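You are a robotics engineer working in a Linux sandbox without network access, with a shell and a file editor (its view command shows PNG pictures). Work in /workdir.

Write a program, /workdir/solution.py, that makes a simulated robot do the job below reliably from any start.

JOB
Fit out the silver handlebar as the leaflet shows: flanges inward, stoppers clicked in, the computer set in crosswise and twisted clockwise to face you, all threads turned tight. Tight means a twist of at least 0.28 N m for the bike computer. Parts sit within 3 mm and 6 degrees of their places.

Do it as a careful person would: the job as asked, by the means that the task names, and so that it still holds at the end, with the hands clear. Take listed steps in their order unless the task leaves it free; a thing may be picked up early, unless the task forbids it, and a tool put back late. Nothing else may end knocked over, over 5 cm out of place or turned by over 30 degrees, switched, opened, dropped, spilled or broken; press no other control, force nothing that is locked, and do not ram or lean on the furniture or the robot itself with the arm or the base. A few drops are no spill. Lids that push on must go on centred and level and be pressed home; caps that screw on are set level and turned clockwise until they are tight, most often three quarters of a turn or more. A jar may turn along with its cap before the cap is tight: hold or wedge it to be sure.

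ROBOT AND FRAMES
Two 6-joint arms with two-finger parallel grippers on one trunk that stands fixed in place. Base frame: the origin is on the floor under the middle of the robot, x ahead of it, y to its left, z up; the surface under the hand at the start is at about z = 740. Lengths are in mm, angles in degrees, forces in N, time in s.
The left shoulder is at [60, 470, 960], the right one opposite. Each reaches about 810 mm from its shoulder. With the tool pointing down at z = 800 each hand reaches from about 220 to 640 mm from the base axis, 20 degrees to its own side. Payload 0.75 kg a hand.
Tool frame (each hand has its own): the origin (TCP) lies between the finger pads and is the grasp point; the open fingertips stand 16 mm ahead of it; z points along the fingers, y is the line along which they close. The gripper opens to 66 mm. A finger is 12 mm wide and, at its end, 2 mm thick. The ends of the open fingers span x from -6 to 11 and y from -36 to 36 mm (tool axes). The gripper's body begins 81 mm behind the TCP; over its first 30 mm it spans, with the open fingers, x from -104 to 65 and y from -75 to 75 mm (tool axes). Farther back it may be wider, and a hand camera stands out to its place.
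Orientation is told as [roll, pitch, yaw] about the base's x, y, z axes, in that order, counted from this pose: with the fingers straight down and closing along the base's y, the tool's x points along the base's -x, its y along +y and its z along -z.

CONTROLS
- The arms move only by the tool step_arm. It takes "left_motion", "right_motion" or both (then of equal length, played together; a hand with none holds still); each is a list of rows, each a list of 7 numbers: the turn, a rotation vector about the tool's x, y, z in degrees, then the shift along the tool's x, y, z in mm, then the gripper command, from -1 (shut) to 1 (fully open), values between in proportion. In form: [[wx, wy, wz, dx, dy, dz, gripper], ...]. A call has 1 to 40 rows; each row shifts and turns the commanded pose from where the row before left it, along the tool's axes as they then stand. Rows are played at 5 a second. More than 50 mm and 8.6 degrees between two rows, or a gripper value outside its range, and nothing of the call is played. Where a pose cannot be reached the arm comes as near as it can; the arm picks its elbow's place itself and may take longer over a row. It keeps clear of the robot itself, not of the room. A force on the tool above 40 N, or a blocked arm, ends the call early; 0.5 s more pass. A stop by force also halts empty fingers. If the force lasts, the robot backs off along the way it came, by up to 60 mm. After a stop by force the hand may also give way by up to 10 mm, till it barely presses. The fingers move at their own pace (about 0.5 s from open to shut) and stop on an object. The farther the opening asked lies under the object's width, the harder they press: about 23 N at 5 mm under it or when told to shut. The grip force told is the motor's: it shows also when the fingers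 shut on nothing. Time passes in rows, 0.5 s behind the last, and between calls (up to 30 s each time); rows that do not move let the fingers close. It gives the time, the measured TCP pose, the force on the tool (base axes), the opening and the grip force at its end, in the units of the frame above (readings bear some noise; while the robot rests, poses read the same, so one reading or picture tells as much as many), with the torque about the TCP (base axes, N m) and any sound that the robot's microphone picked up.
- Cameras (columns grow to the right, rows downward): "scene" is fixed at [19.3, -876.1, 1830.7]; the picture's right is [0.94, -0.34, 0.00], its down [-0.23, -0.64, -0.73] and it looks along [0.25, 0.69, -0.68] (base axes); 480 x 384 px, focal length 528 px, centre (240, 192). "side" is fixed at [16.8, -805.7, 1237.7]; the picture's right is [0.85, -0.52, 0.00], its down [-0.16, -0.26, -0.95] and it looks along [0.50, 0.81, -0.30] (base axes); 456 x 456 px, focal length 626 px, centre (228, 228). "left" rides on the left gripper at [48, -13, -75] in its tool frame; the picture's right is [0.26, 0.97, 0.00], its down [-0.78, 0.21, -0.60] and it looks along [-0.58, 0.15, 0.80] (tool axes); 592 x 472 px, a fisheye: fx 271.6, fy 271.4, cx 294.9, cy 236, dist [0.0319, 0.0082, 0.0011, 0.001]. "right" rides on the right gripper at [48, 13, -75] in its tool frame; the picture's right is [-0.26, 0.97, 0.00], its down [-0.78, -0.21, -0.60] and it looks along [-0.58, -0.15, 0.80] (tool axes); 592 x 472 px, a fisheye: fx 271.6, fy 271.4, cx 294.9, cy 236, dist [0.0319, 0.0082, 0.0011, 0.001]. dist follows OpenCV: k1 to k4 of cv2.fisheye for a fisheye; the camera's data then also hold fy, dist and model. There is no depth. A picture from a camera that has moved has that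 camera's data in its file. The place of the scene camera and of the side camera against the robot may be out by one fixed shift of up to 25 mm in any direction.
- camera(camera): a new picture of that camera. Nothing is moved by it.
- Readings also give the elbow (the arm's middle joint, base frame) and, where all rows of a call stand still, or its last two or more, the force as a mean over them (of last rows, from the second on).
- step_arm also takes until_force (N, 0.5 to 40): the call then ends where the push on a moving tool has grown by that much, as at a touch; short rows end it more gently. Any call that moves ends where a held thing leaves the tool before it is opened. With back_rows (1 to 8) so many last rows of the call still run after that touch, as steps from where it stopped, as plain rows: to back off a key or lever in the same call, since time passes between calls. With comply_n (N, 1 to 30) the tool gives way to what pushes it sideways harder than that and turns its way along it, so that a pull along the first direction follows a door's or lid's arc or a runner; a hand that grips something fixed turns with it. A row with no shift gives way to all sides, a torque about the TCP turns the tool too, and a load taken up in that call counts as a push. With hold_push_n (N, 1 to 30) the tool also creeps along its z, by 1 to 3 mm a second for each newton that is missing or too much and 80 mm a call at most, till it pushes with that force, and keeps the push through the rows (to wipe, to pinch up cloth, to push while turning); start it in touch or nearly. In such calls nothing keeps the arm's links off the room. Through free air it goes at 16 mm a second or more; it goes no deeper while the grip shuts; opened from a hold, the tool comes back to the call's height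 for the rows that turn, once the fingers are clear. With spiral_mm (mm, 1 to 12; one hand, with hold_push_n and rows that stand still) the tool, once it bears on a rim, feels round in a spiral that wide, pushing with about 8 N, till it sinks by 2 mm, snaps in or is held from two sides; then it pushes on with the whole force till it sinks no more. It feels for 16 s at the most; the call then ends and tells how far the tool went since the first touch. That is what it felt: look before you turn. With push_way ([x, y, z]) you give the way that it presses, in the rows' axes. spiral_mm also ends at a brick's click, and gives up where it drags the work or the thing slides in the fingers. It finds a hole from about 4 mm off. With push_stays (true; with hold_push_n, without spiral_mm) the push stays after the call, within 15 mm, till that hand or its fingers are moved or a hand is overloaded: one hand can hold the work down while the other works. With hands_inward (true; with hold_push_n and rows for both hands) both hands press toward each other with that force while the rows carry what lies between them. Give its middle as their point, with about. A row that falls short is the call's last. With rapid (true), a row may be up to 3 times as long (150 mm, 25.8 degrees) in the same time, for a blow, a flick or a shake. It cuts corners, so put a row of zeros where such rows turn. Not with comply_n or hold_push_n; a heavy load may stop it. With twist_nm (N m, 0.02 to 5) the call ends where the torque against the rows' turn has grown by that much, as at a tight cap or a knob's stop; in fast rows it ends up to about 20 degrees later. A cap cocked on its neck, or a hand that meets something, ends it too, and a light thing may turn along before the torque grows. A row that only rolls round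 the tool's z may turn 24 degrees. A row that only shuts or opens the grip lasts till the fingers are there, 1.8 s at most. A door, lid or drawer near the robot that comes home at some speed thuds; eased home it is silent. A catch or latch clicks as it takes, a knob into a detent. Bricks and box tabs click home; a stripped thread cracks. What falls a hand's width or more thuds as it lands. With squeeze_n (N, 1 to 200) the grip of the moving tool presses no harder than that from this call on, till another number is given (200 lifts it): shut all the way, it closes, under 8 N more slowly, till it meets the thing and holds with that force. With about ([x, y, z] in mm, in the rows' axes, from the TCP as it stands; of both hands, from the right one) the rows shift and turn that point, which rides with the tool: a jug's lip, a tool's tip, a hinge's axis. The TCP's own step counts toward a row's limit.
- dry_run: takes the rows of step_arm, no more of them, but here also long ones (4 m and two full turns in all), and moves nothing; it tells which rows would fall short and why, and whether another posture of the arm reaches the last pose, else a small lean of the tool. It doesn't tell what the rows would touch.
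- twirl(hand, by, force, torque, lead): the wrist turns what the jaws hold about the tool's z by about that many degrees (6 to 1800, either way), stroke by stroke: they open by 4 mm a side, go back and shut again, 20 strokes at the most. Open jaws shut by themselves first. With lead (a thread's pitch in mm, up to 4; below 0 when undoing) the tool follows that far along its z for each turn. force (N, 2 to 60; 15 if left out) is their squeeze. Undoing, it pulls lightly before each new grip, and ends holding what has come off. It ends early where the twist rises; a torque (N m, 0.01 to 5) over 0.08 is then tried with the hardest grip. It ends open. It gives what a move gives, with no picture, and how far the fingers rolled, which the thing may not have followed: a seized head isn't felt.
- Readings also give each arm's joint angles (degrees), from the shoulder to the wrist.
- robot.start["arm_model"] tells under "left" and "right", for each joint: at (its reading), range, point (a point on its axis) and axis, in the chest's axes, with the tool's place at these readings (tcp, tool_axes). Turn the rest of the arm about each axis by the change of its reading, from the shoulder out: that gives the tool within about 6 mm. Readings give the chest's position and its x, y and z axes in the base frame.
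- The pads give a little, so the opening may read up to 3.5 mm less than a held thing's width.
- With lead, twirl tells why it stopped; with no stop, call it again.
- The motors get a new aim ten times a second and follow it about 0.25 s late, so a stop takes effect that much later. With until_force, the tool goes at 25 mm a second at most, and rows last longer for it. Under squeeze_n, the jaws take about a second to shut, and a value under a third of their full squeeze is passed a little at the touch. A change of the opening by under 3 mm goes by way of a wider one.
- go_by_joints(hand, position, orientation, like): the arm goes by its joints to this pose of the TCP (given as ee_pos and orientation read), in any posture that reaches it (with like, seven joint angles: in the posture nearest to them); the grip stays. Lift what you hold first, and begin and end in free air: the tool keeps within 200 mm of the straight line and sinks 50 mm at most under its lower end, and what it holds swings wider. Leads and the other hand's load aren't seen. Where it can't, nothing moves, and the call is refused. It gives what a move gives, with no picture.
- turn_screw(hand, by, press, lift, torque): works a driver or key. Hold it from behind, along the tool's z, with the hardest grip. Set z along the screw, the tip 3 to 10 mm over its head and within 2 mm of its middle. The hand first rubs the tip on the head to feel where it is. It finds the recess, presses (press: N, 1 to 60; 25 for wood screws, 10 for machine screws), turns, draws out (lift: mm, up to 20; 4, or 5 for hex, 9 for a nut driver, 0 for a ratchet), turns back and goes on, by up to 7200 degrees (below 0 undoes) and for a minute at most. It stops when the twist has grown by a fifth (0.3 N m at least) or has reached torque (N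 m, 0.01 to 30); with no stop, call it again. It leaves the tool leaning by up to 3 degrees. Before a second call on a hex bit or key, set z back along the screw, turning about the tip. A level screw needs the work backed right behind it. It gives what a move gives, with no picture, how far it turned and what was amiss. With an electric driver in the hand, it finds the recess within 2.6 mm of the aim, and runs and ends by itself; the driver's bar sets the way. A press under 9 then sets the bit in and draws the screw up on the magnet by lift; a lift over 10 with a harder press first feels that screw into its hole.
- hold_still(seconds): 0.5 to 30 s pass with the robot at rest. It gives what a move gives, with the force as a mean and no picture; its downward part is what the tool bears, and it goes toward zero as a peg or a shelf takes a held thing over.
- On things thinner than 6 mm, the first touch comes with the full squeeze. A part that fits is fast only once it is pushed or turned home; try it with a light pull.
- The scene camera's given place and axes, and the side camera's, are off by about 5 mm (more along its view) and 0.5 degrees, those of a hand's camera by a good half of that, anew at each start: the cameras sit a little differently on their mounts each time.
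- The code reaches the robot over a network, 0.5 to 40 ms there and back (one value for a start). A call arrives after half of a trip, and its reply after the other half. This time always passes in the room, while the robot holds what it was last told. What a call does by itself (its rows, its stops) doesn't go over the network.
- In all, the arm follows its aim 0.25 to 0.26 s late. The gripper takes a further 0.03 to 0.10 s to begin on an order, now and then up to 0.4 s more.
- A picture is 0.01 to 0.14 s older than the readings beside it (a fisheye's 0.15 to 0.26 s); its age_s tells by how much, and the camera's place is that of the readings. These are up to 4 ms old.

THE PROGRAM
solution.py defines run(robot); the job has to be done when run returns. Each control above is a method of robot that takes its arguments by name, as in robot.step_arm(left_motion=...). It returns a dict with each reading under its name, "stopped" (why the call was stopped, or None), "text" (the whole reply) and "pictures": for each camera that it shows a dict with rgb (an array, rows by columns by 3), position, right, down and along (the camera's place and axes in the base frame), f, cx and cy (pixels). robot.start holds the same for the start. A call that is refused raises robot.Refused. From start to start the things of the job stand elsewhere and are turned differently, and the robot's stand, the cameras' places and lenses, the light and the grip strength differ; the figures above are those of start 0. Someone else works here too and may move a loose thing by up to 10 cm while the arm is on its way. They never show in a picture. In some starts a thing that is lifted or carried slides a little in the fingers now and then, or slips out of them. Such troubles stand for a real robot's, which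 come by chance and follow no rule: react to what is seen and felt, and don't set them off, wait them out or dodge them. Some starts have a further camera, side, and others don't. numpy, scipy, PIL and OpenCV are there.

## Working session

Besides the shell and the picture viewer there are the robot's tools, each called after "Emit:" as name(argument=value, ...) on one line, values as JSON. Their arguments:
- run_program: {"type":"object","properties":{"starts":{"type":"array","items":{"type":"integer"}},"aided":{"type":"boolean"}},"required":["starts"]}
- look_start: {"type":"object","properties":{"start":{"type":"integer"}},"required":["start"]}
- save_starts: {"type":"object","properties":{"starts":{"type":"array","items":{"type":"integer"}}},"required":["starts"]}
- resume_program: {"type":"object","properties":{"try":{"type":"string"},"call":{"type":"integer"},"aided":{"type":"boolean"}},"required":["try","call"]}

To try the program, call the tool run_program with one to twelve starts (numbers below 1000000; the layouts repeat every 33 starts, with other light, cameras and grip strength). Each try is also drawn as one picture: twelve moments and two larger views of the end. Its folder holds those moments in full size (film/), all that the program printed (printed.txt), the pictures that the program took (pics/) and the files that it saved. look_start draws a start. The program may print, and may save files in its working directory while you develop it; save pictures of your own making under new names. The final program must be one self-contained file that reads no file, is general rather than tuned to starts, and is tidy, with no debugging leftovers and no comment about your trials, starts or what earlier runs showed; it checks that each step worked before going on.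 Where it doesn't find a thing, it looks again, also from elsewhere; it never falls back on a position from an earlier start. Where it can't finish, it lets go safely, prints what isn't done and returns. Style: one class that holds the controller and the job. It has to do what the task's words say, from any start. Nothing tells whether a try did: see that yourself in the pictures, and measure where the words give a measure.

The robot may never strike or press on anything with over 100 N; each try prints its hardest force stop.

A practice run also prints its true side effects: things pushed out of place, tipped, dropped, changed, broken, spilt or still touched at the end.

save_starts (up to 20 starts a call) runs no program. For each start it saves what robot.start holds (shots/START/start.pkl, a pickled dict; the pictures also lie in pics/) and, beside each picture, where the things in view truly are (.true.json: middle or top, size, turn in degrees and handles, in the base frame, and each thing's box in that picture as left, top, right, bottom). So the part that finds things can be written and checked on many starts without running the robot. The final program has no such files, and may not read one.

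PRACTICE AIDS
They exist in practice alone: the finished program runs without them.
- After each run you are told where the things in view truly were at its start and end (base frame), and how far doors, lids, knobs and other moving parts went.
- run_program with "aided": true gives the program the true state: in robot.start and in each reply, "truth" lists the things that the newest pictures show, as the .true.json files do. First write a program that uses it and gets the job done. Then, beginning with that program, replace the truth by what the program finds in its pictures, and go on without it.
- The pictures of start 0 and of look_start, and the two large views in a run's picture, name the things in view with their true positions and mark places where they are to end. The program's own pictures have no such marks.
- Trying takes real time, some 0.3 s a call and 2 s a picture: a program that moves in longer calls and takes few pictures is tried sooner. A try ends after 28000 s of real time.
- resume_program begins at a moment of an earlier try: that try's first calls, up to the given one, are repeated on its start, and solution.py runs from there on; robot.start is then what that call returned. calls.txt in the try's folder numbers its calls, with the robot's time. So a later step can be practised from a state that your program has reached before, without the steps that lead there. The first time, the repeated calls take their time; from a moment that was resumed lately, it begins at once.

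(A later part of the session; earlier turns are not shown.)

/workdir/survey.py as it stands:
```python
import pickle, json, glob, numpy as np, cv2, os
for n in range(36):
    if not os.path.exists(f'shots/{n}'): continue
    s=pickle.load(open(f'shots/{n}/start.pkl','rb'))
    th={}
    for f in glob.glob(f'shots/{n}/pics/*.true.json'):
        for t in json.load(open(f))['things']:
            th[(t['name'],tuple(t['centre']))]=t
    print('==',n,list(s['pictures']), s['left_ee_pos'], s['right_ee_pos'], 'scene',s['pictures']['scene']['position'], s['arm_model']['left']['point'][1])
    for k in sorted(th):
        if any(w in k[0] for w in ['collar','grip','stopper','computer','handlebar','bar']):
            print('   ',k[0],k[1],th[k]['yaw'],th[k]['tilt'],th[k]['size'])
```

```bash
cd /workdir; python3 survey.py > survey.txt; grep -E "==|stopper|computer" survey.txt | cut -c1-130 | sed -n 49,200p; python3 - <<'E'
import cv2, numpy as np, pickle
for cam in ['scene','side']:
  for b in range(3):
    ims=[]
    for n in range(b*12,b*12+12):
        s=pickle.load(open(f'shots/{n}/start.pkl','rb'))
        im=s['pictures'][cam]['rgb'][:,:,::-1].copy()
        im=cv2.resize(im,(480,384) if cam=='scene' else (456,456))
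        cv2.putText(im,str(n),(5,25),0,0.9,(0,255,255),2)
        ims.append(im)
    cv2.imwrite(f'view/{cam}_{b}.png',np.vstack([np.hstack(ims[i*4:i*4+4]) for i in range(3)]))
E
```

```text
== 12 ['scene', 'right', 'left', 'side'] [322.6, 146.0, 1037.0] [341.5, -86.4, 1035.6] scene [ 708.7  524.  1587.8] [60.0, 470.0, 
    bar end stopper (383.0, 53.0, 753.0) 12.0 0 [30.0, 30.0, 27.0]
    bar end stopper (512.0, -294.0, 753.0) -84.0 0 [30.0, 30.0, 27.0]
    bike computer (405.0, -43.0, 750.0) -169.0 0 [46.0, 70.0, 20.0]
== 13 ['scene', 'right', 'left', 'side'] [281.6, 66.9, 1092.0] [266.4, -112.7, 1082.0] scene [  252.2 -1159.8  1602.3] [60.0, 470.
    bar end stopper (275.0, -159.0, 753.0) -27.0 0 [30.0, 30.0, 27.0]
    bar end stopper (428.0, 297.0, 753.0) 151.0 0 [30.0, 30.0, 27.0]
    bike computer (446.0, -284.0, 750.0) 22.0 0 [46.0, 70.0, 20.0]
== 14 ['scene', 'right', 'left', 'side'] [308.8, 283.8, 1157.2] [343.2, -77.5, 1035.6] scene [ 465.4 -668.4 1471.1] [60.0, 470.0, 
    bar end stopper (335.0, 211.0, 753.0) 103.0 0 [30.0, 30.0, 27.0]
    bar end stopper (347.0, -294.0, 753.0) -82.0 0 [30.0, 30.0, 27.0]
    bike computer (487.0, -149.0, 750.0) 19.0 0 [46.0, 70.0, 20.0]
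== 15 ['scene', 'right', 'left', 'side'] [297.0, 194.3, 1105.3] [284.1, -49.8, 1092.0] scene [ 121.7 -643.8 1537.8] [60.0, 470.0, 
    bar end stopper (288.0, -70.0, 753.0) -90.0 0 [30.0, 30.0, 27.0]
    bar end stopper (410.0, -220.0, 753.0) -26.0 0 [30.0, 30.0, 27.0]
    bike computer (358.0, 0.0, 750.0) 4.0 0 [46.0, 70.0, 20.0]
== 16 ['scene', 'right', 'left', 'side'] [377.1, 264.9, 1074.2] [330.9, -123.1, 1036.2] scene [  45.7  360.9 1641.4] [60.0, 470.0,
    bar end stopper (331.0, -358.0, 753.0) 38.0 0 [30.0, 30.0, 27.0]
    bar end stopper (476.0, 107.0, 753.0) -128.0 0 [30.0, 30.0, 27.0]
    bike computer (298.0, 126.0, 750.0) 171.0 0 [46.0, 70.0, 20.0]
== 17 ['scene', 'right', 'left', 'side'] [296.9, 194.2, 1139.2] [276.7, -83.2, 1070.1] scene [ 146.9 -757.3 1414. ] [60.0, 470.0, 
    bar end stopper (253.0, 73.0, 753.0) 95.0 0 [30.0, 30.0, 27.0]
    bar end stopper (448.0, -88.0, 753.0) 100.0 0 [30.0, 30.0, 27.0]
    bike computer (295.0, -24.0, 750.0) -8.0 0 [46.0, 70.0, 20.0]
== 18 ['scene', 'right', 'left', 'side'] [358.1, 215.9, 1037.2] [319.2, -150.7, 1036.7] scene [ 232.8  517.8 1647.8] [60.0, 470.0,
    bar end stopper (513.0, -377.0, 753.0) -136.0 0 [30.0, 30.0, 27.0]
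    bar end stopper (525.0, 287.0, 753.0) 56.0 0 [30.0, 30.0, 27.0]
    bike computer (370.0, -257.0, 750.0) 160.0 0 [46.0, 70.0, 20.0]
== 19 ['scene', 'right', 'left', 'side'] [319.9, 150.5, 1037.0] [323.3, -140.9, 1036.8] scene [ 144.2  424.7 1675.9] [60.0, 470.0,
    bar end stopper (317.0, 189.0, 753.0) -169.0 0 [30.0, 30.0, 27.0]
    bar end stopper (482.0, -383.0, 753.0) -11.0 0 [30.0, 30.0, 27.0]
    bike computer (311.0, -280.0, 750.0) -155.0 0 [46.0, 70.0, 20.0]
== 20 ['scene', 'right', 'left', 'side'] [274.8, 91.6, 1083.4] [314.8, -160.4, 1077.6] scene [ 687.3 -479.7 1624.6] [60.0, 470.0, 
    bar end stopper (472.0, -195.0, 753.0) 146.0 0 [30.0, 30.0, 27.0]
    bar end stopper (486.0, 179.0, 753.0) 133.0 0 [30.0, 30.0, 27.0]
    bike computer (315.0, -217.0, 750.0) -107.0 0 [46.0, 70.0, 20.0]
== 21 ['scene', 'right', 'left', 'side'] [334.3, 251.2, 1078.6] [341.6, -85.7, 1035.7] scene [ 533.8 -688.  1524.3] [60.0, 470.0, 
    bar end stopper (329.0, -418.0, 753.0) -8.0 0 [30.0, 30.0, 27.0]
    bar end stopper (478.0, -98.0, 753.0) 95.0 0 [30.0, 30.0, 27.0]
    bike computer (399.0, 279.0, 750.0) 13.0 0 [46.0, 70.0, 20.0]
== 22 ['scene', 'right', 'left', 'side'] [268.5, 108.4, 1072.7] [266.0, -114.1, 1087.2] scene [ 164.3 -777.5 1533.6] [60.0, 470.0,
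    bar end stopper (348.0, 110.0, 753.0) -38.0 0 [30.0, 30.0, 27.0]
    bar end stopper (403.0, -531.0, 753.0) -138.0 0 [30.0, 30.0, 27.0]
    bike computer (432.0, -57.0, 750.0) -41.0 0 [46.0, 70.0, 20.0]
== 23 ['scene', 'right', 'left', 'side'] [306.7, 285.4, 1142.5] [286.7, -23.4, 1035.0] scene [ 357.6 -668.1 1435.6] [60.0, 470.0, 
    bar end stopper (314.0, -115.0, 753.0) 135.0 0 [30.0, 30.0, 27.0]
    bar end stopper (453.0, 119.0, 753.0) -5.0 0 [30.0, 30.0, 27.0]
    bike computer (343.0, 89.0, 750.0) 15.0 0 [46.0, 70.0, 20.0]
== 24 ['scene', 'right', 'left', 'side'] [337.0, 106.4, 1036.7] [306.9, -175.6, 1069.8] scene [ 621.8 -939.5 1821.2] [60.0, 470.0,
    bar end stopper (281.0, 14.0, 753.0) 60.0 0 [30.0, 30.0, 27.0]
    bar end stopper (445.0, -217.0, 753.0) 95.0 0 [30.0, 30.0, 27.0]
    bike computer (322.0, -132.0, 750.0) 100.0 0 [46.0, 70.0, 20.0]
== 25 ['scene', 'right', 'left', 'side'] [295.6, 195.0, 1108.3] [347.6, -55.9, 1035.1] scene [ 302.3 1093.2 1582.3] [60.0, 470.0, 
    bar end stopper (453.0, 376.0, 753.0) -175.0 0 [30.0, 30.0, 27.0]
    bar end stopper (526.0, -473.0, 753.0) -73.0 0 [30.0, 30.0, 27.0]
    bike computer (324.0, -115.0, 750.0) 53.0 0 [46.0, 70.0, 20.0]
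== 26 ['scene', 'right', 'left', 'side'] [324.8, 264.9, 1116.9] [286.0, -31.8, 1035.4] scene [-212.6 -647.1 1823.2] [60.0, 470.0, 
    bar end stopper (332.0, -190.0, 753.0) 13.0 0 [30.0, 30.0, 27.0]
    bar end stopper (332.0, 417.0, 753.0) -170.0 0 [30.0, 30.0, 27.0]
    bike computer (317.0, 81.0, 750.0) -43.0 0 [46.0, 70.0, 20.0]
== 27 ['scene', 'right', 'left', 'side'] [304.1, 181.9, 1096.4] [281.9, -61.5, 1058.3] scene [ 351.3 -688.2 1535.4] [60.0, 470.0, 
    bar end stopper (302.0, 61.0, 753.0) -73.0 0 [30.0, 30.0, 27.0]
    bar end stopper (314.0, -133.0, 753.0) -10.0 0 [30.0, 30.0, 27.0]
    bike computer (366.0, -38.0, 750.0) 161.0 0 [46.0, 70.0, 20.0]
== 28 ['scene', 'right', 'left', 'side'] [323.1, 145.1, 1058.2] [276.5, -83.6, 1088.4] scene [ 101.2  989.1 1702.2] [60.0, 470.0, 
    bar end stopper (418.0, 36.0, 761.0) -66.0 0 [30.0, 30.0, 27.0]
    bar end stopper (423.0, -390.0, 753.0) 61.0 0 [30.0, 30.0, 27.0]
    bike computer (313.0, -51.0, 750.0) -35.0 0 [46.0, 70.0, 20.0]
== 29 ['scene', 'right', 'left', 'side'] [442.4, 316.6, 1036.7] [279.9, -70.5, 1089.0] scene [ 364.2 -717.8 1380.5] [60.0, 470.0, 
    bar end stopper (298.0, -108.0, 753.0) 153.0 0 [30.0, 30.0, 27.0]
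    bar end stopper (465.0, 193.0, 753.0) -18.0 0 [30.0, 30.0, 27.0]
    bike computer (294.0, 88.0, 750.0) 1.0 0 [46.0, 70.0, 20.0]
== 30 ['scene', 'right', 'left', 'side'] [368.6, 196.2, 1036.7] [337.6, -101.7, 1035.9] scene [  55.5 -701.7 1927.9] [60.0, 470.0,
    bar end stopper (273.0, -331.0, 753.0) 59.0 0 [30.0, 30.0, 27.0]
    bar end stopper (411.0, 31.0, 761.0) 69.0 0 [30.0, 30.0, 27.0]
    bike computer (321.0, -23.0, 750.0) 9.0 0 [46.0, 70.0, 20.0]
== 31 ['scene', 'right', 'left', 'side'] [334.7, 115.4, 1036.1] [263.5, -119.9, 1080.9] scene [  99.3 -723.1 1541.8] [60.0, 470.0,
    bar end stopper (327.0, 168.0, 753.0) -71.0 0 [30.0, 30.0, 27.0]
    bar end stopper (330.0, -325.0, 753.0) -156.0 0 [30.0, 30.0, 27.0]
    bike computer (493.0, -281.0, 750.0) -97.0 0 [46.0, 70.0, 20.0]
== 32 ['scene', 'right', 'left', 'side'] [325.6, 263.3, 1088.0] [287.5, -4.0, 1035.0] scene [  67.3 -851.6 1819.2] [60.0, 470.0, 0
    bar end stopper (314.0, 363.0, 753.0) 10.0 0 [30.0, 30.0, 27.0]
    bar end stopper (457.0, -314.0, 753.0) -72.0 0 [30.0, 30.0, 27.0]
    bike computer (364.0, 40.0, 750.0) 108.0 0 [46.0, 70.0, 20.0]
== 33 ['scene', 'right', 'left', 'side'] [304.7, 400.3, 1168.8] [287.2, 14.7, 1034.4] scene [ 257.7 -645.1 1423.2] [60.0, 470.0, 0
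    bar end stopper (383.0, -91.0, 753.0) -2.0 0 [30.0, 30.0, 27.0]
    bar end stopper (419.0, 508.0, 753.0) -96.0 0 [30.0, 30.0, 27.0]
    bike computer (405.0, 74.0, 750.0) -35.0 0 [46.0, 70.0, 20.0]
== 34 ['scene', 'right', 'left', 'side'] [419.4, 275.1, 1036.7] [284.7, -41.7, 1036.0] scene [ 239.4 -681.4 1512.3] [60.0, 470.0, 
    bar end stopper (421.0, -50.0, 761.0) 97.0 0 [30.0, 30.0, 27.0]
    bar end stopper (443.0, -168.0, 753.0) 27.0 0 [30.0, 30.0, 27.0]
    bike computer (281.0, 91.0, 750.0) -152.0 0 [46.0, 70.0, 20.0]
== 35 ['scene', 'right', 'left', 'side'] [282.2, 63.2, 1068.2] [311.2, -168.2, 1075.3] scene [  38.4 -810.4 1407.2] [60.0, 470.0, 
    bar end stopper (307.0, 67.0, 753.0) -142.0 0 [30.0, 30.0, 27.0]
    bar end stopper (492.0, -253.0, 753.0) -50.0 0 [30.0, 30.0, 27.0]
    bike computer (311.0, -312.0, 750.0) 15.0 0 [46.0, 70.0, 20.0]
```

View /workdir/view/scene_0.png

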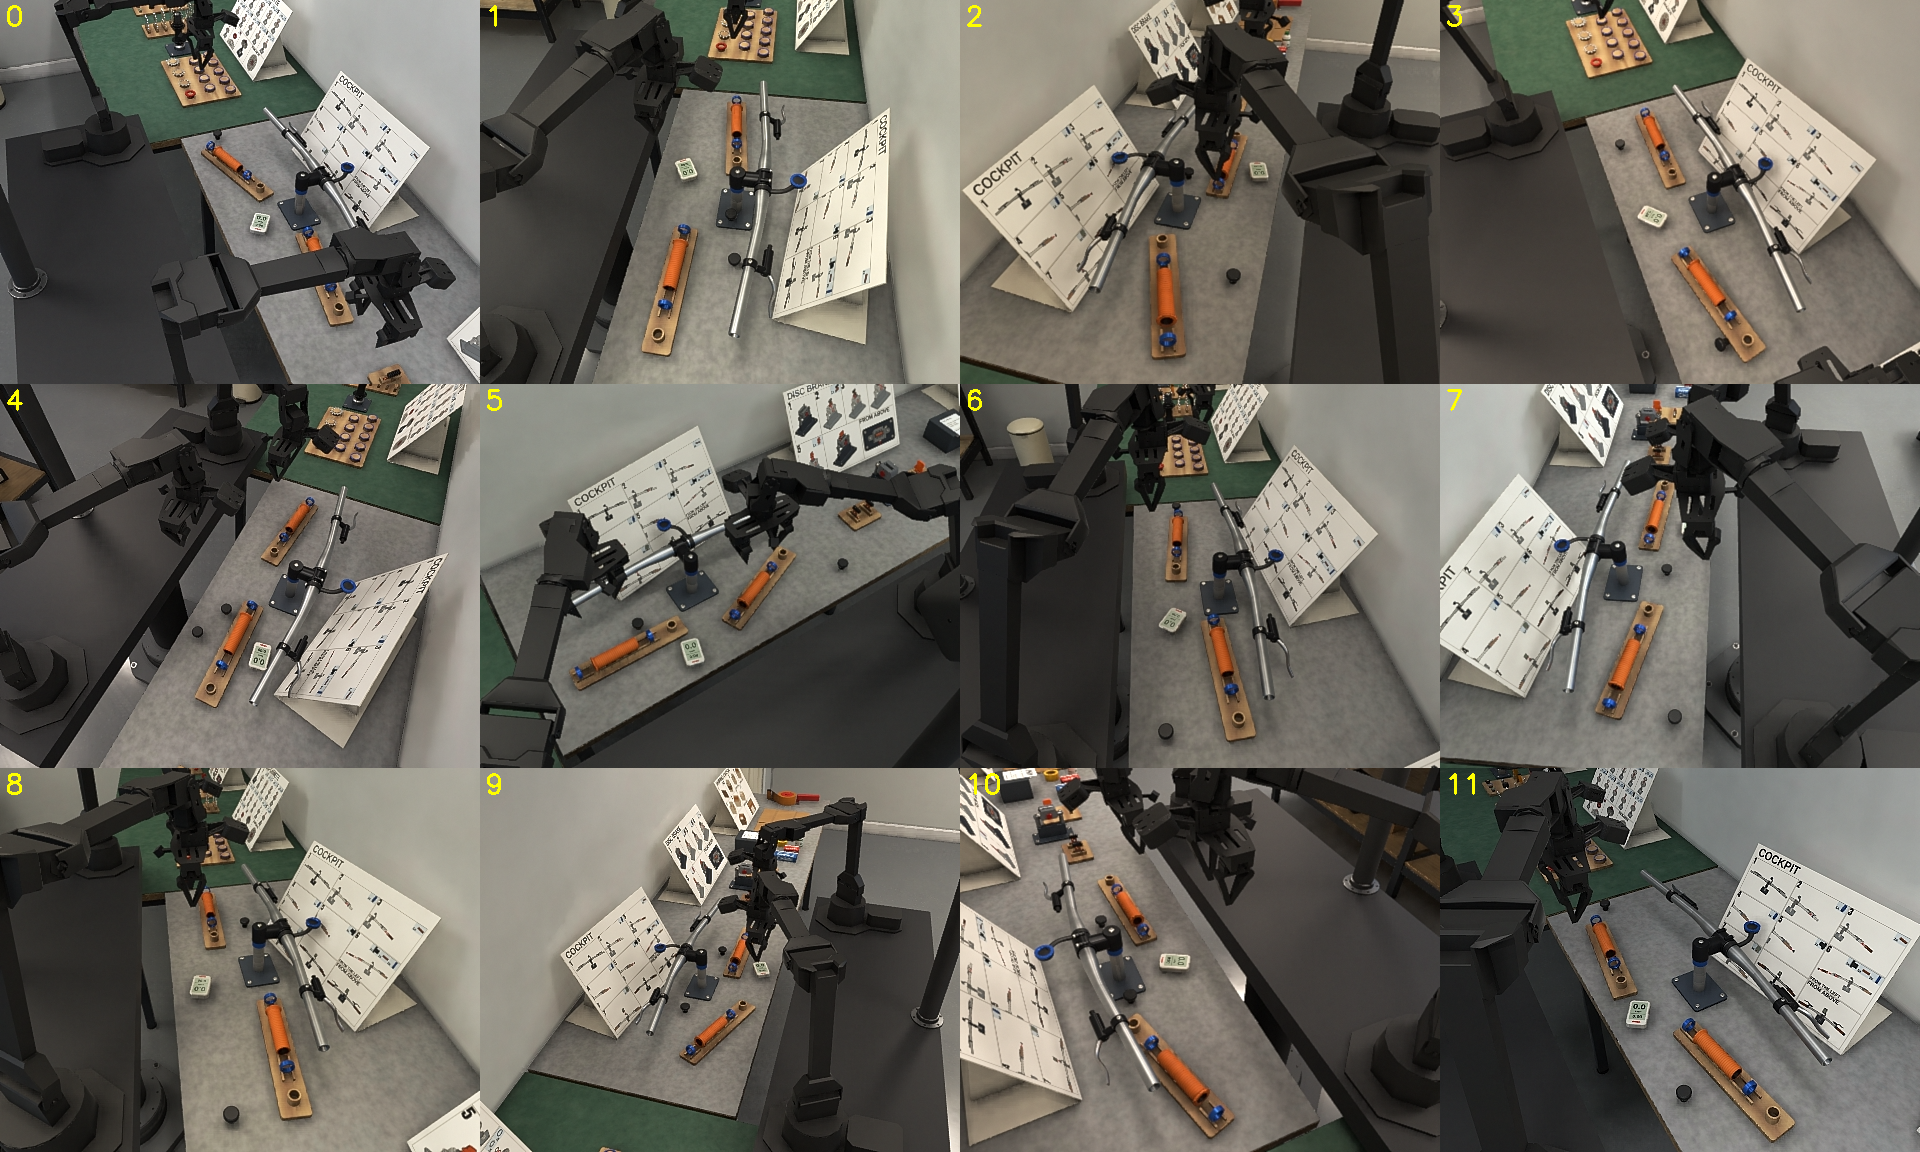

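View /workdir/view/side_0.png

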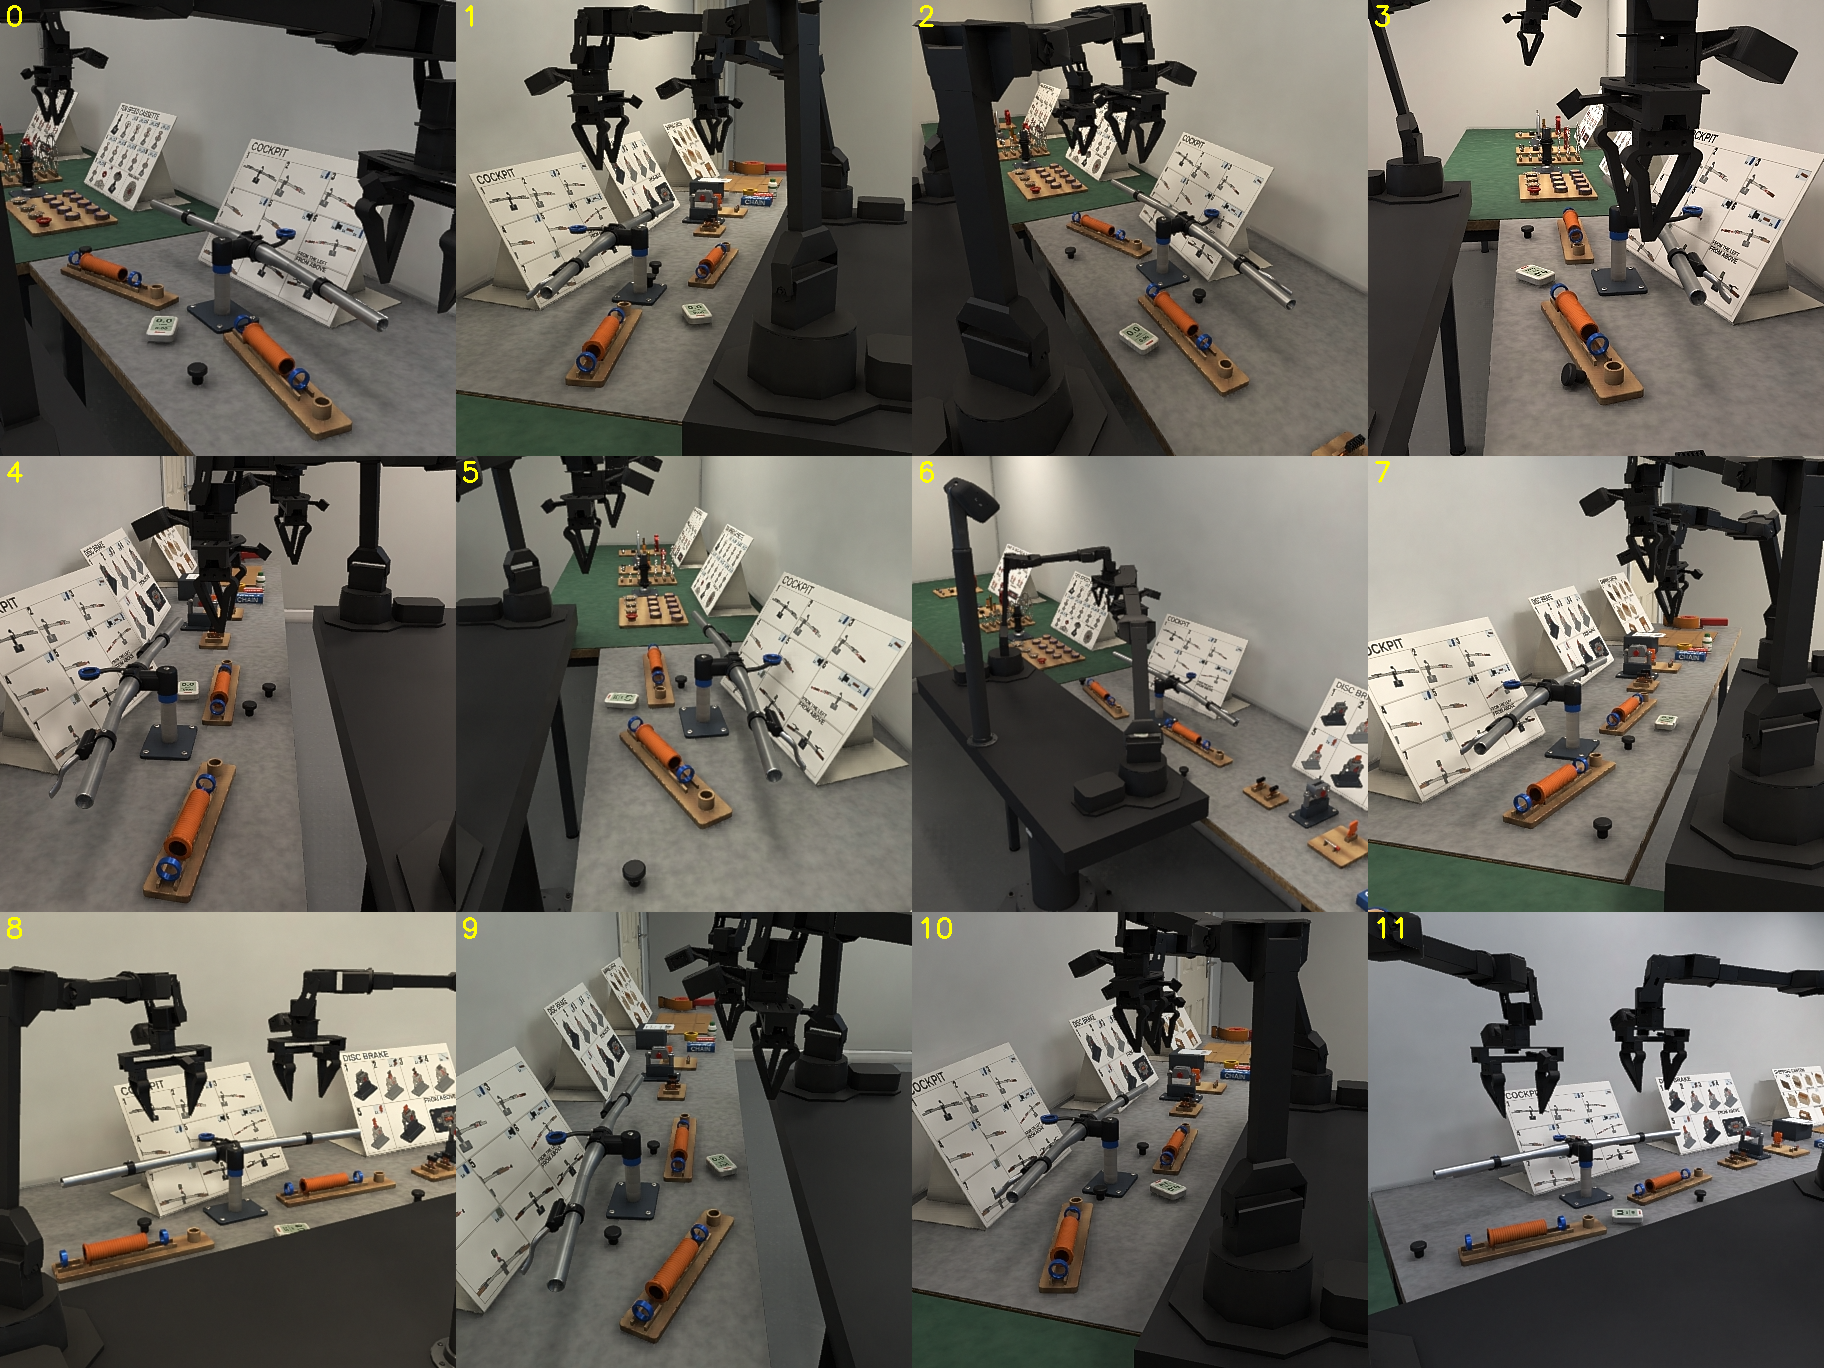

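```bash
cd /workdir; cat > lib0.py <<'E'
import numpy as np, cv2, pickle, time
from scipy.spatial.transform import Rotation as Rot
R0=np.diag([-1.,1,-1])
def rpy(o): return Rot.from_euler('xyz',o,degrees=True).as_matrix()@R0
def torpy(R): return Rot.from_matrix(R@R0).as_euler('xyz',degrees=True)
class A:
    def __init__(s,robot):
        s.r=robot; s.last=robot.start; s.g={'left':1.,'right':1.}
        s.cmd={h:s.pose(h) for h in s.g}; s.log=[]
    def pose(s,h): return np.array(s.last[h+'_ee_pos'],float), rpy(s.last[h+'_orientation'])
    def rows(s,p0,Ra,p1,Rb,g,step=40,astep=8):
        rv=Rot.from_matrix(Ra.T@Rb).as_rotvec(degrees=True)
        n=int(max(1,np.ceil(np.linalg.norm(p1-p0)/step),np.ceil(np.linalg.norm(rv)/astep)))
        out=[];R=Ra
        for i in range(n):
            out.append([*map(float,rv/n),*map(float,R.T@(p1-p0)/n),g])
            R=R@Rot.from_rotvec(rv/n,degrees=True).as_matrix()
        return out
    def go(s,h,p,R,step=40,astep=8,base='meas',**kw):
        p=np.array(p,float)
        p0,Ra=s.pose(h) if base=='meas' else s.cmd[h]
        rows=s.rows(p0,Ra,p,R,s.g[h],step,astep)
        s.last=s.r.step_arm(**{h+'_motion':rows},**kw)
        s.cmd[h]=(p,R)
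        q,Q=s.pose(h)
        print(h,'go',p.round(1),torpy(R).round(1),'err',(q-p).round(1),Rot.from_matrix(Q@R.T).as_rotvec(degrees=True).round(1),'F',s.last[h+'_force'],s.last['stopped'],s.last['time_s'])
    def pic(s,c):
        r=s.r.camera(camera=c); s.log.append(r); return r['pictures'][c]
E
cat lib0.py > solution.py; cat >> solution.py <<'E'
def run(robot):
    a=A(robot)
    print([x for x in dir(robot) if not x.startswith('__')])
    print(robot.start.get('truth'))
    a.go('right',[400,-94,1050],rpy([0,-40,0]))
    print(a.last['text']); print(a.last.keys()); print(a.last['pictures'].keys())
    for i in range(3):
        a.last=robot.step_arm(right_motion=[[0,0,0,0,0,0,1]])
        print(a.pose('right')[0],a.last['right_orientation'],a.last['time_s'])
    a.pic('right')
    print(a.log[-1].keys(), a.log[-1]['text'])
    for y in (-220,-110,10):
        a.go('right',[560,y,1030],rpy([0,-50,0])); a.pic('right')
        a.go('right',[540,y,960],rpy([0,-40,0])); a.pic('right')
    a.go('right',[400,-94,1050],rpy([0,0,0]))
    a.go('right',[330,-300,900],rpy([0,0,0])); a.pic('right')
    a.go('right',[330,-300,830],rpy([0,0,0])); a.pic('right')
    a.go('right',[320,-110,830],rpy([0,0,0])); a.pic('right')
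    pickle.dump(a.log,open('log.pkl','wb'))
E
```

```text
(no output)
```

Emit:
run_program(starts=[1], aided=true)

```text
start 1: the program ran to its end; ended at 18 s after 24 calls; force stops 0; side effects: none; picture: runs/004_start1/film.png
truly, at the start (base frame, mm): lock collar middle [386.0, 376.0, 772.0], turned -175.0 degrees; lock collar middle [408.0, 189.0, 772.0], turned 7.0 degrees; flanged grip middle [397.0, 282.0, 772.0], turned 2.0 degrees; lock collar middle [316.0, -111.0, 772.0], turned 177.0 degrees; lock collar middle [312.0, -299.0, 772.0], turned -1.0 degrees; flanged grip middle [314.0, -205.0, 772.0], turned -6.0 degrees; bar end stopper middle [421.0, -50.0, 761.0], turned 97.0 degrees; bar end stopper middle [443.0, -168.0, 753.0], turned 27.0 degrees; bike computer middle [281.0, 91.0, 750.0], turned -152.0 degrees; left grip rest middle [402.0, 245.0, 756.0], turned -83.0 degrees; right grip rest middle [313.0, -242.0, 756.0], turned -91.0 degrees; handlebar leaflet middle [660.0, -94.0, 873.0], turned -98.0 degrees
truly, at the end (base frame, mm): lock collar middle [386.0, 376.0, 772.0], turned -175.0 degrees; lock collar middle [408.0, 189.0, 772.0], turned 7.0 degrees; flanged grip middle [397.0, 282.0, 772.0], turned 2.0 degrees; lock collar middle [316.0, -111.0, 772.0], turned 177.0 degrees; lock collar middle [312.0, -299.0, 772.0], turned -1.0 degrees; flanged grip middle [314.0, -205.0, 772.0], turned -6.0 degrees; bar end stopper middle [421.0, -50.0, 761.0], turned 97.0 degrees; bar end stopper middle [443.0, -168.0, 753.0], turned 27.0 degrees; bike computer middle [281.0, 91.0, 750.0], turned -152.0 degrees; right grip rest middle [313.0, -242.0, 756.0], turned -91.0 degrees; left grip rest middle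 [402.0, 245.0, 756.0], turned -83.0 degrees; handlebar leaflet middle [660.0, -94.0, 873.0], turned -98.0 degrees
4.4, -0.2] None 1.8
time_s: 1.8
left_ee_pos: [390.4, 278.7, 1073.4]
left_orientation: [0.4, 0.9, -0.2]
left_force: [1.1, -0.9, 0.4]
left_wrist_torque: [0.04, 0.0, 0.01]
left_width: 66.1
left_finger_force: 0.0
left_joint angles: [30.0, 5.1, 0.0, 81.1, 0.1, 94.8, 29.8]
left_elbow: [137.2, 428.4, 1253.1]
right_ee_pos: [397.4, -91.7, 1043.2]
right_orientation: [-0.7, -39.1, 0.5]
right_force: [2.8, 4.4, -0.2]
right_wrist_torque: [-0.01, 0.02, 0.03]
right_width: 65.9
right_finger_force: 0.0
right_joint angles: [60.9, 15.3, 0.0, 81.5, -37.0, 67.0, 70.5]
right_elbow: [126.0, -352.3, 1233.9]
right joints allow a turn about the tool's z of: [100.0, -240.0]
chest position: [-0.2, -0.3, 960.0]
chest axes: [[1.0, 0.0, 0.0], [0.0, 1.0, 0.0], [0.0, 0.0, 1.0]]
dict_keys(['stopped', 'text', 'time_s', 'left_ee_pos', 'left_orientation', 'left_force', 'left_wrist_torque', 'left_width', 'left_finger_force', 'left_joint angles', 'left_elbow', 'right_ee_pos', 'right_orientation', 'right_force', 'right_wrist_torque', 'right_width', 'right_finger_force', 'right_joint angles', 'right_elbow', "right joints allow a turn about the tool's z of", 'chest position', 'chest axes', 'truth', 'pictures'])
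dict_keys([])
[ 398.1  -91.9 1043.8] [-0.8, -39.5, 0.7] 2.5
[ 398.1  -92.  1043.9] [-0.8, -39.5, 0.7] 3.2
[ 398.1  -92.1 1043.9] [-0.8, -39.5, 0.7] 3.9
dict_keys(['stopped', 'text', 'taken', 'truth', 'pictures']) taken
right go [ 560. -220. 1030.] [  0. -50.   0.] err [-0.5 -3.   8.2] [ 1.7 -0.2 -0.6] F [-0.5, 0.3, 0.3] None 5.7
right go [ 540. -220.  960.] [  0. -40.   0.] err [ 3.5 -0.9  2.9] [-0.2 -0.6  0. ] F [0.2, -0.5, 0.8] None 6.8
right go [ 560. -110. 1030.] [  0. -50.   0.] err [-3.3 -0.2 -8.2] [-0.6  1.1  0.3] F [-3.2, -4.4, -1.3] None 8.3
right go [ 540. -110.  960.] [  0. -40.   0.] err [1.6 5.7 5.9] [ 0.4 -1.1  0.2] F [0.1, 0.8, 1.3] None 9.2
right go [ 560.   10. 1030.] [  0. -50.   0.] err [  0.2 -25.3 -15.2] [ 0.1  2.2 -0.2] F [0.0, -0.6, 0.6] None 10.7
right go [540.  10. 960.] [  0. -40.   0.] err [ 13.  -19.3  34.5] [-0.4 -5.2  0.1] F [1.3, 1.2, -0.1] None 11.4
right go [ 400.  -94. 1050.] [0. 0. 0.] err [-2.2  2.9 -9.6] [-0.5 -0.   0.1] F [3.8, 5.7, 1.8] None 13.2
right go [ 330. -300.  900.] [0. 0. 0.] err [0.9 2.  4.8] [0.6 0.2 0.1] F [3.0, 1.9, -0.7] None 15.2
right go [ 330. -300.  830.] [0. 0. 0.] err [0.5 0.3 5.8] [ 1.  -0.8 -0.1] F [0.8, 1.1, 1.7] None 16.1
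right go [ 320. -110.  830.] [0. 0. 0.] err [-0.2 -4.9 -7.1] [-0.8  0.3  0.1] F [-1.6, -2.4, 0.4] None 17.8
```

```bash
cd /workdir; ls runs/004_start1 runs/004_start1/pics runs/004_start1/film; head -c 3500 runs/004_start1/printed.txt; cat runs/004_start1/calls.txt | cut -c1-200 | head -8
```

```text
runs/004_start1:
calls.txt
film
film.png
log.pkl
pics
printed.txt
solution.py

runs/004_start1/film:
00_0s.png
01_0s.png
02_6s.png
03_6s.png
04_6s.png
05_11s.png
06_11s.png
07_18s.png
08_18s.png
09_18s.png
10_18s.png
11_18s.png

runs/004_start1/pics:
000_left.json
000_left.png
000_right.json
000_right.png
000_scene.json
000_scene.png
000_side.json
000_side.png
005_right.json
005_right.png
008_right.json
008_right.png
010_right.json
010_right.png
012_right.json
012_right.png
014_right.json
014_right.png
016_right.json
016_right.png
019_right.json
019_right.png
022_right.json
022_right.png
024_right.json
024_right.png
027_right.json
027_right.png
['Refused', '_answer', '_n', 'start']
[{'name': 'lock collar', 'centre': [386.0, 376.0, 772.0], 'size': [30.0, 30.0, 9.0], 'yaw': -175.0, 'tilt': 90, 'foot_top_z': [757.0, 787.0]}, {'name': 'lock collar', 'centre': [408.0, 189.0, 772.0], 'size': [30.0, 30.0, 9.0], 'yaw': 7.0, 'tilt': 90, 'foot_top_z': [757.0, 787.0]}, {'name': 'flanged grip', 'centre': [397.0, 282.0, 772.0], 'size': [38.0, 38.0, 114.0], 'yaw': 2.0, 'tilt': 90, 'foot_top_z': [753.0, 791.0]}, {'name': 'lock collar', 'centre': [316.0, -111.0, 772.0], 'size': [30.0, 30.0, 9.0], 'yaw': 177.0, 'tilt': 90, 'foot_top_z': [757.0, 787.0]}, {'name': 'lock collar', 'centre': [312.0, -299.0, 772.0], 'size': [30.0, 30.0, 9.0], 'yaw': -1.0, 'tilt': 90, 'foot_top_z': [757.0, 787.0]}, {'name': 'flanged grip', 'centre': [314.0, -205.0, 772.0], 'size': [38.0, 38.0, 114.0], 'yaw': -6.0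, 'tilt': 90, 'foot_top_z': [753.0, 791.0]}, {'name': 'bar end stopper', 'centre': [421.0, -50.0, 761.0], 'size': [30.0, 30.0, 27.0], 'yaw': 97.0, 'tilt': 0, 'foot_top_z': [748.0, 775.0]}, {'name': 'bar end stopper', 'centre': [443.0, -168.0, 753.0], 'size': [30.0, 30.0, 27.0], 'yaw': 27.0, 'tilt': 0, 'foot_top_z': [740.0, 767.0]}, {'name': 'bike computer', 'centre': [281.0, 91.0, 750.0], 'size': [46.0, 70.0, 20.0], 'yaw': -152.0, 'tilt': 0, 'foot_top_z': [740.0, 760.0]}, {'name': 'left grip rest', 'centre': [402.0, 245.0, 756.0], 'size': [300.0, 60.0, 33.0], 'yaw': -83.0, 'tilt': 0, 'foot_top_z': [740.0, 773.0]}, {'name': 'right grip rest', 'centre': [313.0, -242.0, 756.0], 'size': [300.0, 60.0, 33.0], 'yaw': -91.0, 'tilt': 0, 'foot_top_z': [740.0, 773.0]}, {'name': 'handlebar leaflet', 'centre': [660.0, -94.0, 873.0], 'size': [420.0, 193.0, 265.0], 'yaw': -98.0, 'tilt': 0, 'foot_top_z': [740.0, 1005.0]}]
right go [ 400.  -94. 1050.] [  0. -40.   0.] err [-2.6  2.3 -6.8] [-0.5  0.9  0.1] F [2.8, 4.4, -0.2] None 1.8
time_s: 1.8
left_ee_pos: [390.4, 278.7, 1073.4]
left_orientation: [0.4, 0.9, -0.2]
left_force: [1.1, -0.9, 0.4]
left_wrist_torque: [0.04, 0.0, 0.01]
left_width: 66.1
left_finger_force: 0.0
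left_joint angles: [30.0, 5.1, 0.0, 81.1, 0.1, 94.8, 29.8]
left_elbow: [137.2, 428.4, 1253.1]
right_ee_pos: [397.4, -91.7, 1043.2]
right_orientation: [-0.7, -39.1, 0.5]
right_force: [2.8, 4.4, -0.2]
right_wrist_torque: [-0.01, 0.02, 0.03]
right_width: 65.9
right_finger_force: 0.0
right_joint angles: [60.9, 15.3, 0.0, 81.5, -37.0, 67.0, 70.5]
right_elbow: [126.0, -352.3, 1233.9]
right joints allow a turn about the tool's z of: [100.0, -240.0]
chest position: [-0.2, -0.3, 960.0]
chest axes: [[1.0, 0.0, 0.0], [0.0, 1.0, 0.0], [0.0, 0.0, 1.0]]
dict_keys(['stopped', 'text', 'time_s', 'left_ee_pos', 'left_orientation', 'left_force', 'left_wrist_torque', 'left_width', 'left_finger_force', 'left_joint angles', 'left_elbow', 'right_ee_pos', 'right_orientation', 'right_force', 'right_wrist_torque', 'right_width', 'right_finger_force', 'right_joint angles', 'right_elbow', "right joints allow a turn about the tool's z of", 'chest position', 'chest axes', 'truth', 'pictures'])
dict_keys([])
[ 398.1  -91.9 1043.8] [-0.8, -39.5, 0.7] 2.5
[ 398.1  -92.  1043.9] [-0.8, -39.5, 0.7] 3.2
[ 398.1  -92.1 1043.9] [-0.8, -39.5, 0.7] 3.9
dict_keys(['stopped', 'text', 'taken', 'truth', 'pictures']) taken
right go [ 560. -220. 1030.] [  0. -50.   0.] err [-0.5 -3.   8.2] [ 1.7 -0.2 -0.6] F [-0.5, 0.3, 0.3] None 5.7
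right go [ 540. -220.  960.] [  0. -40.   0.] err [ 3.5 -0.9  2.9] [-0.2 -0.6  0. ] F [0.2, -0.5, 0.8] None 6.8
right go [ 561 1.8 s step_arm
2 2.5 s step_arm
3 3.2 s step_arm
4 3.9 s step_arm
5 3.9 s camera
6 5.7 s step_arm
7 5.7 s camera
8 6.8 s step_arm
```

```bash
cd /workdir; cat > mont.py <<'E'
import sys, cv2, numpy as np, glob, os
# mont.py out cols scale [r] files...
out=sys.argv[1]; cols=int(sys.argv[2]); sc=float(sys.argv[3]); fs=sys.argv[4:]
rot=False
if fs[0]=='r': rot=True; fs=fs[1:]
ims=[]
for f in fs:
    crop=None
    if ':' in f: f,c=f.split(':'); crop=list(map(int,c.split(',')))
    im=cv2.imread(f)
    if crop: im=im[crop[1]:crop[3],crop[0]:crop[2]]
    if rot: im=im[::-1,::-1].copy()
    im=cv2.resize(im,None,fx=sc,fy=sc,interpolation=cv2.INTER_CUBIC if sc>1 else cv2.INTER_AREA)
    cv2.putText(im,os.path.basename(f)[:-4],(4,14),0,0.5,(0,255,255),1)
    ims.append(im)
H=max(i.shape[0] for i in ims); W=max(i.shape[1] for i in ims)
rows=(len(ims)+cols-1)//cols
M=np.zeros((rows*H,cols*W,3),np.uint8)
for k,i in enumerate(ims): M[k//cols*H:k//cols*H+i.shape[0],k%cols*W:k%cols*W+i.shape[1]]=i
cv2.imwrite('view/'+out+'.png',M)
E
P=runs/004_start1/pics; python3 mont.py a 3 1 r $P/005_right.png $P/008_right.png $P/010_right.png $P/012_right.png $P/014_right.png $P/016_right.png $P/022_right.png $P/024_right.png $P/027_right.png
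```

```text
(no output)
```

View /workdir/view/a.png

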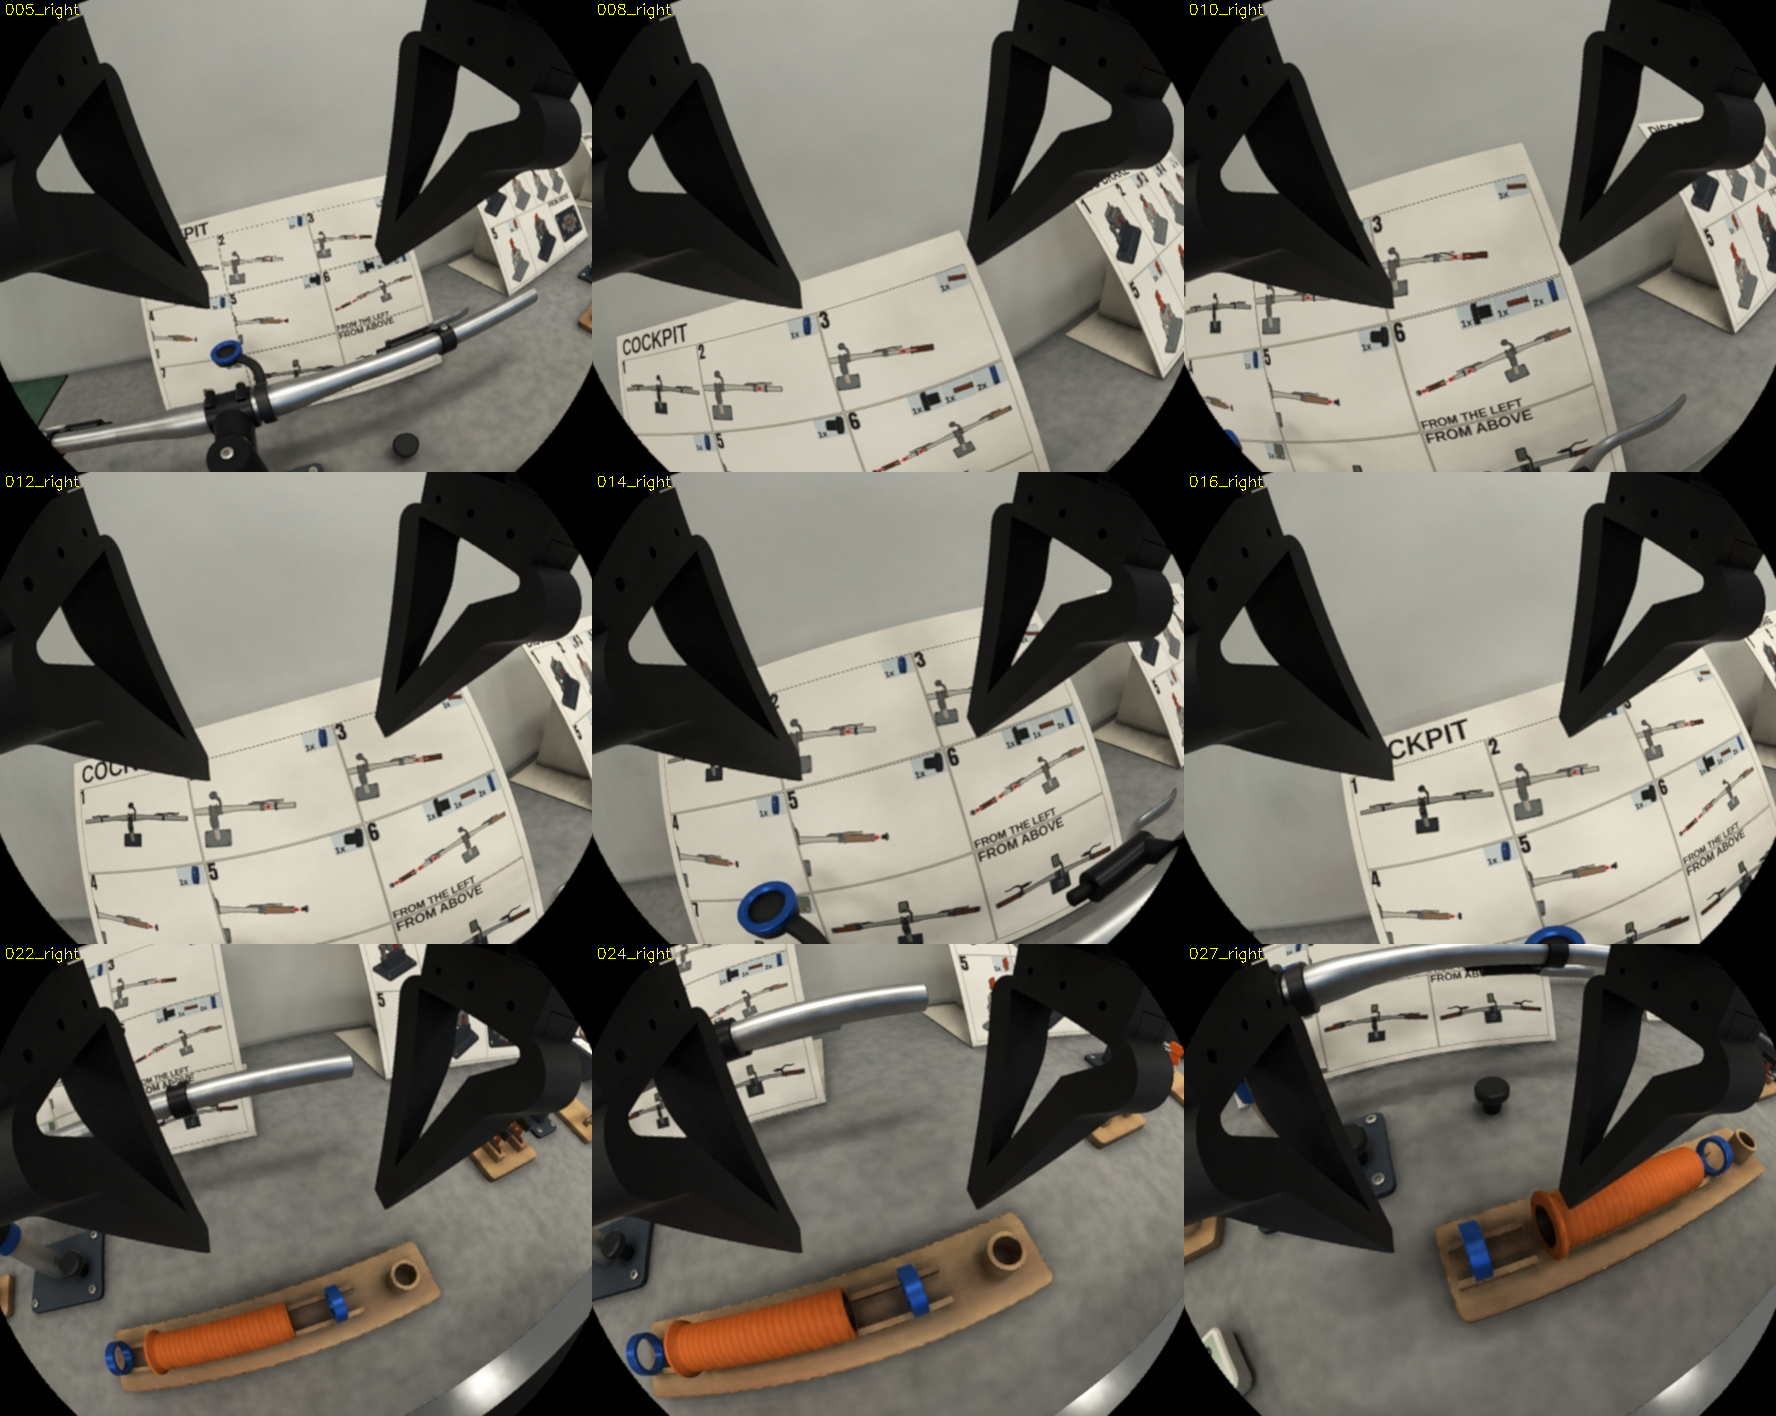

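```bash
cd /workdir; P=runs/004_start1/pics; python3 mont.py a 1 3.2 r $P/014_right.png:50,0,550,330; python3 mont.py b 1 3 r $P/016_right.png:0,0,450,240  $P/027_right.png:200,350,480,472
```

```text
(no output)
```

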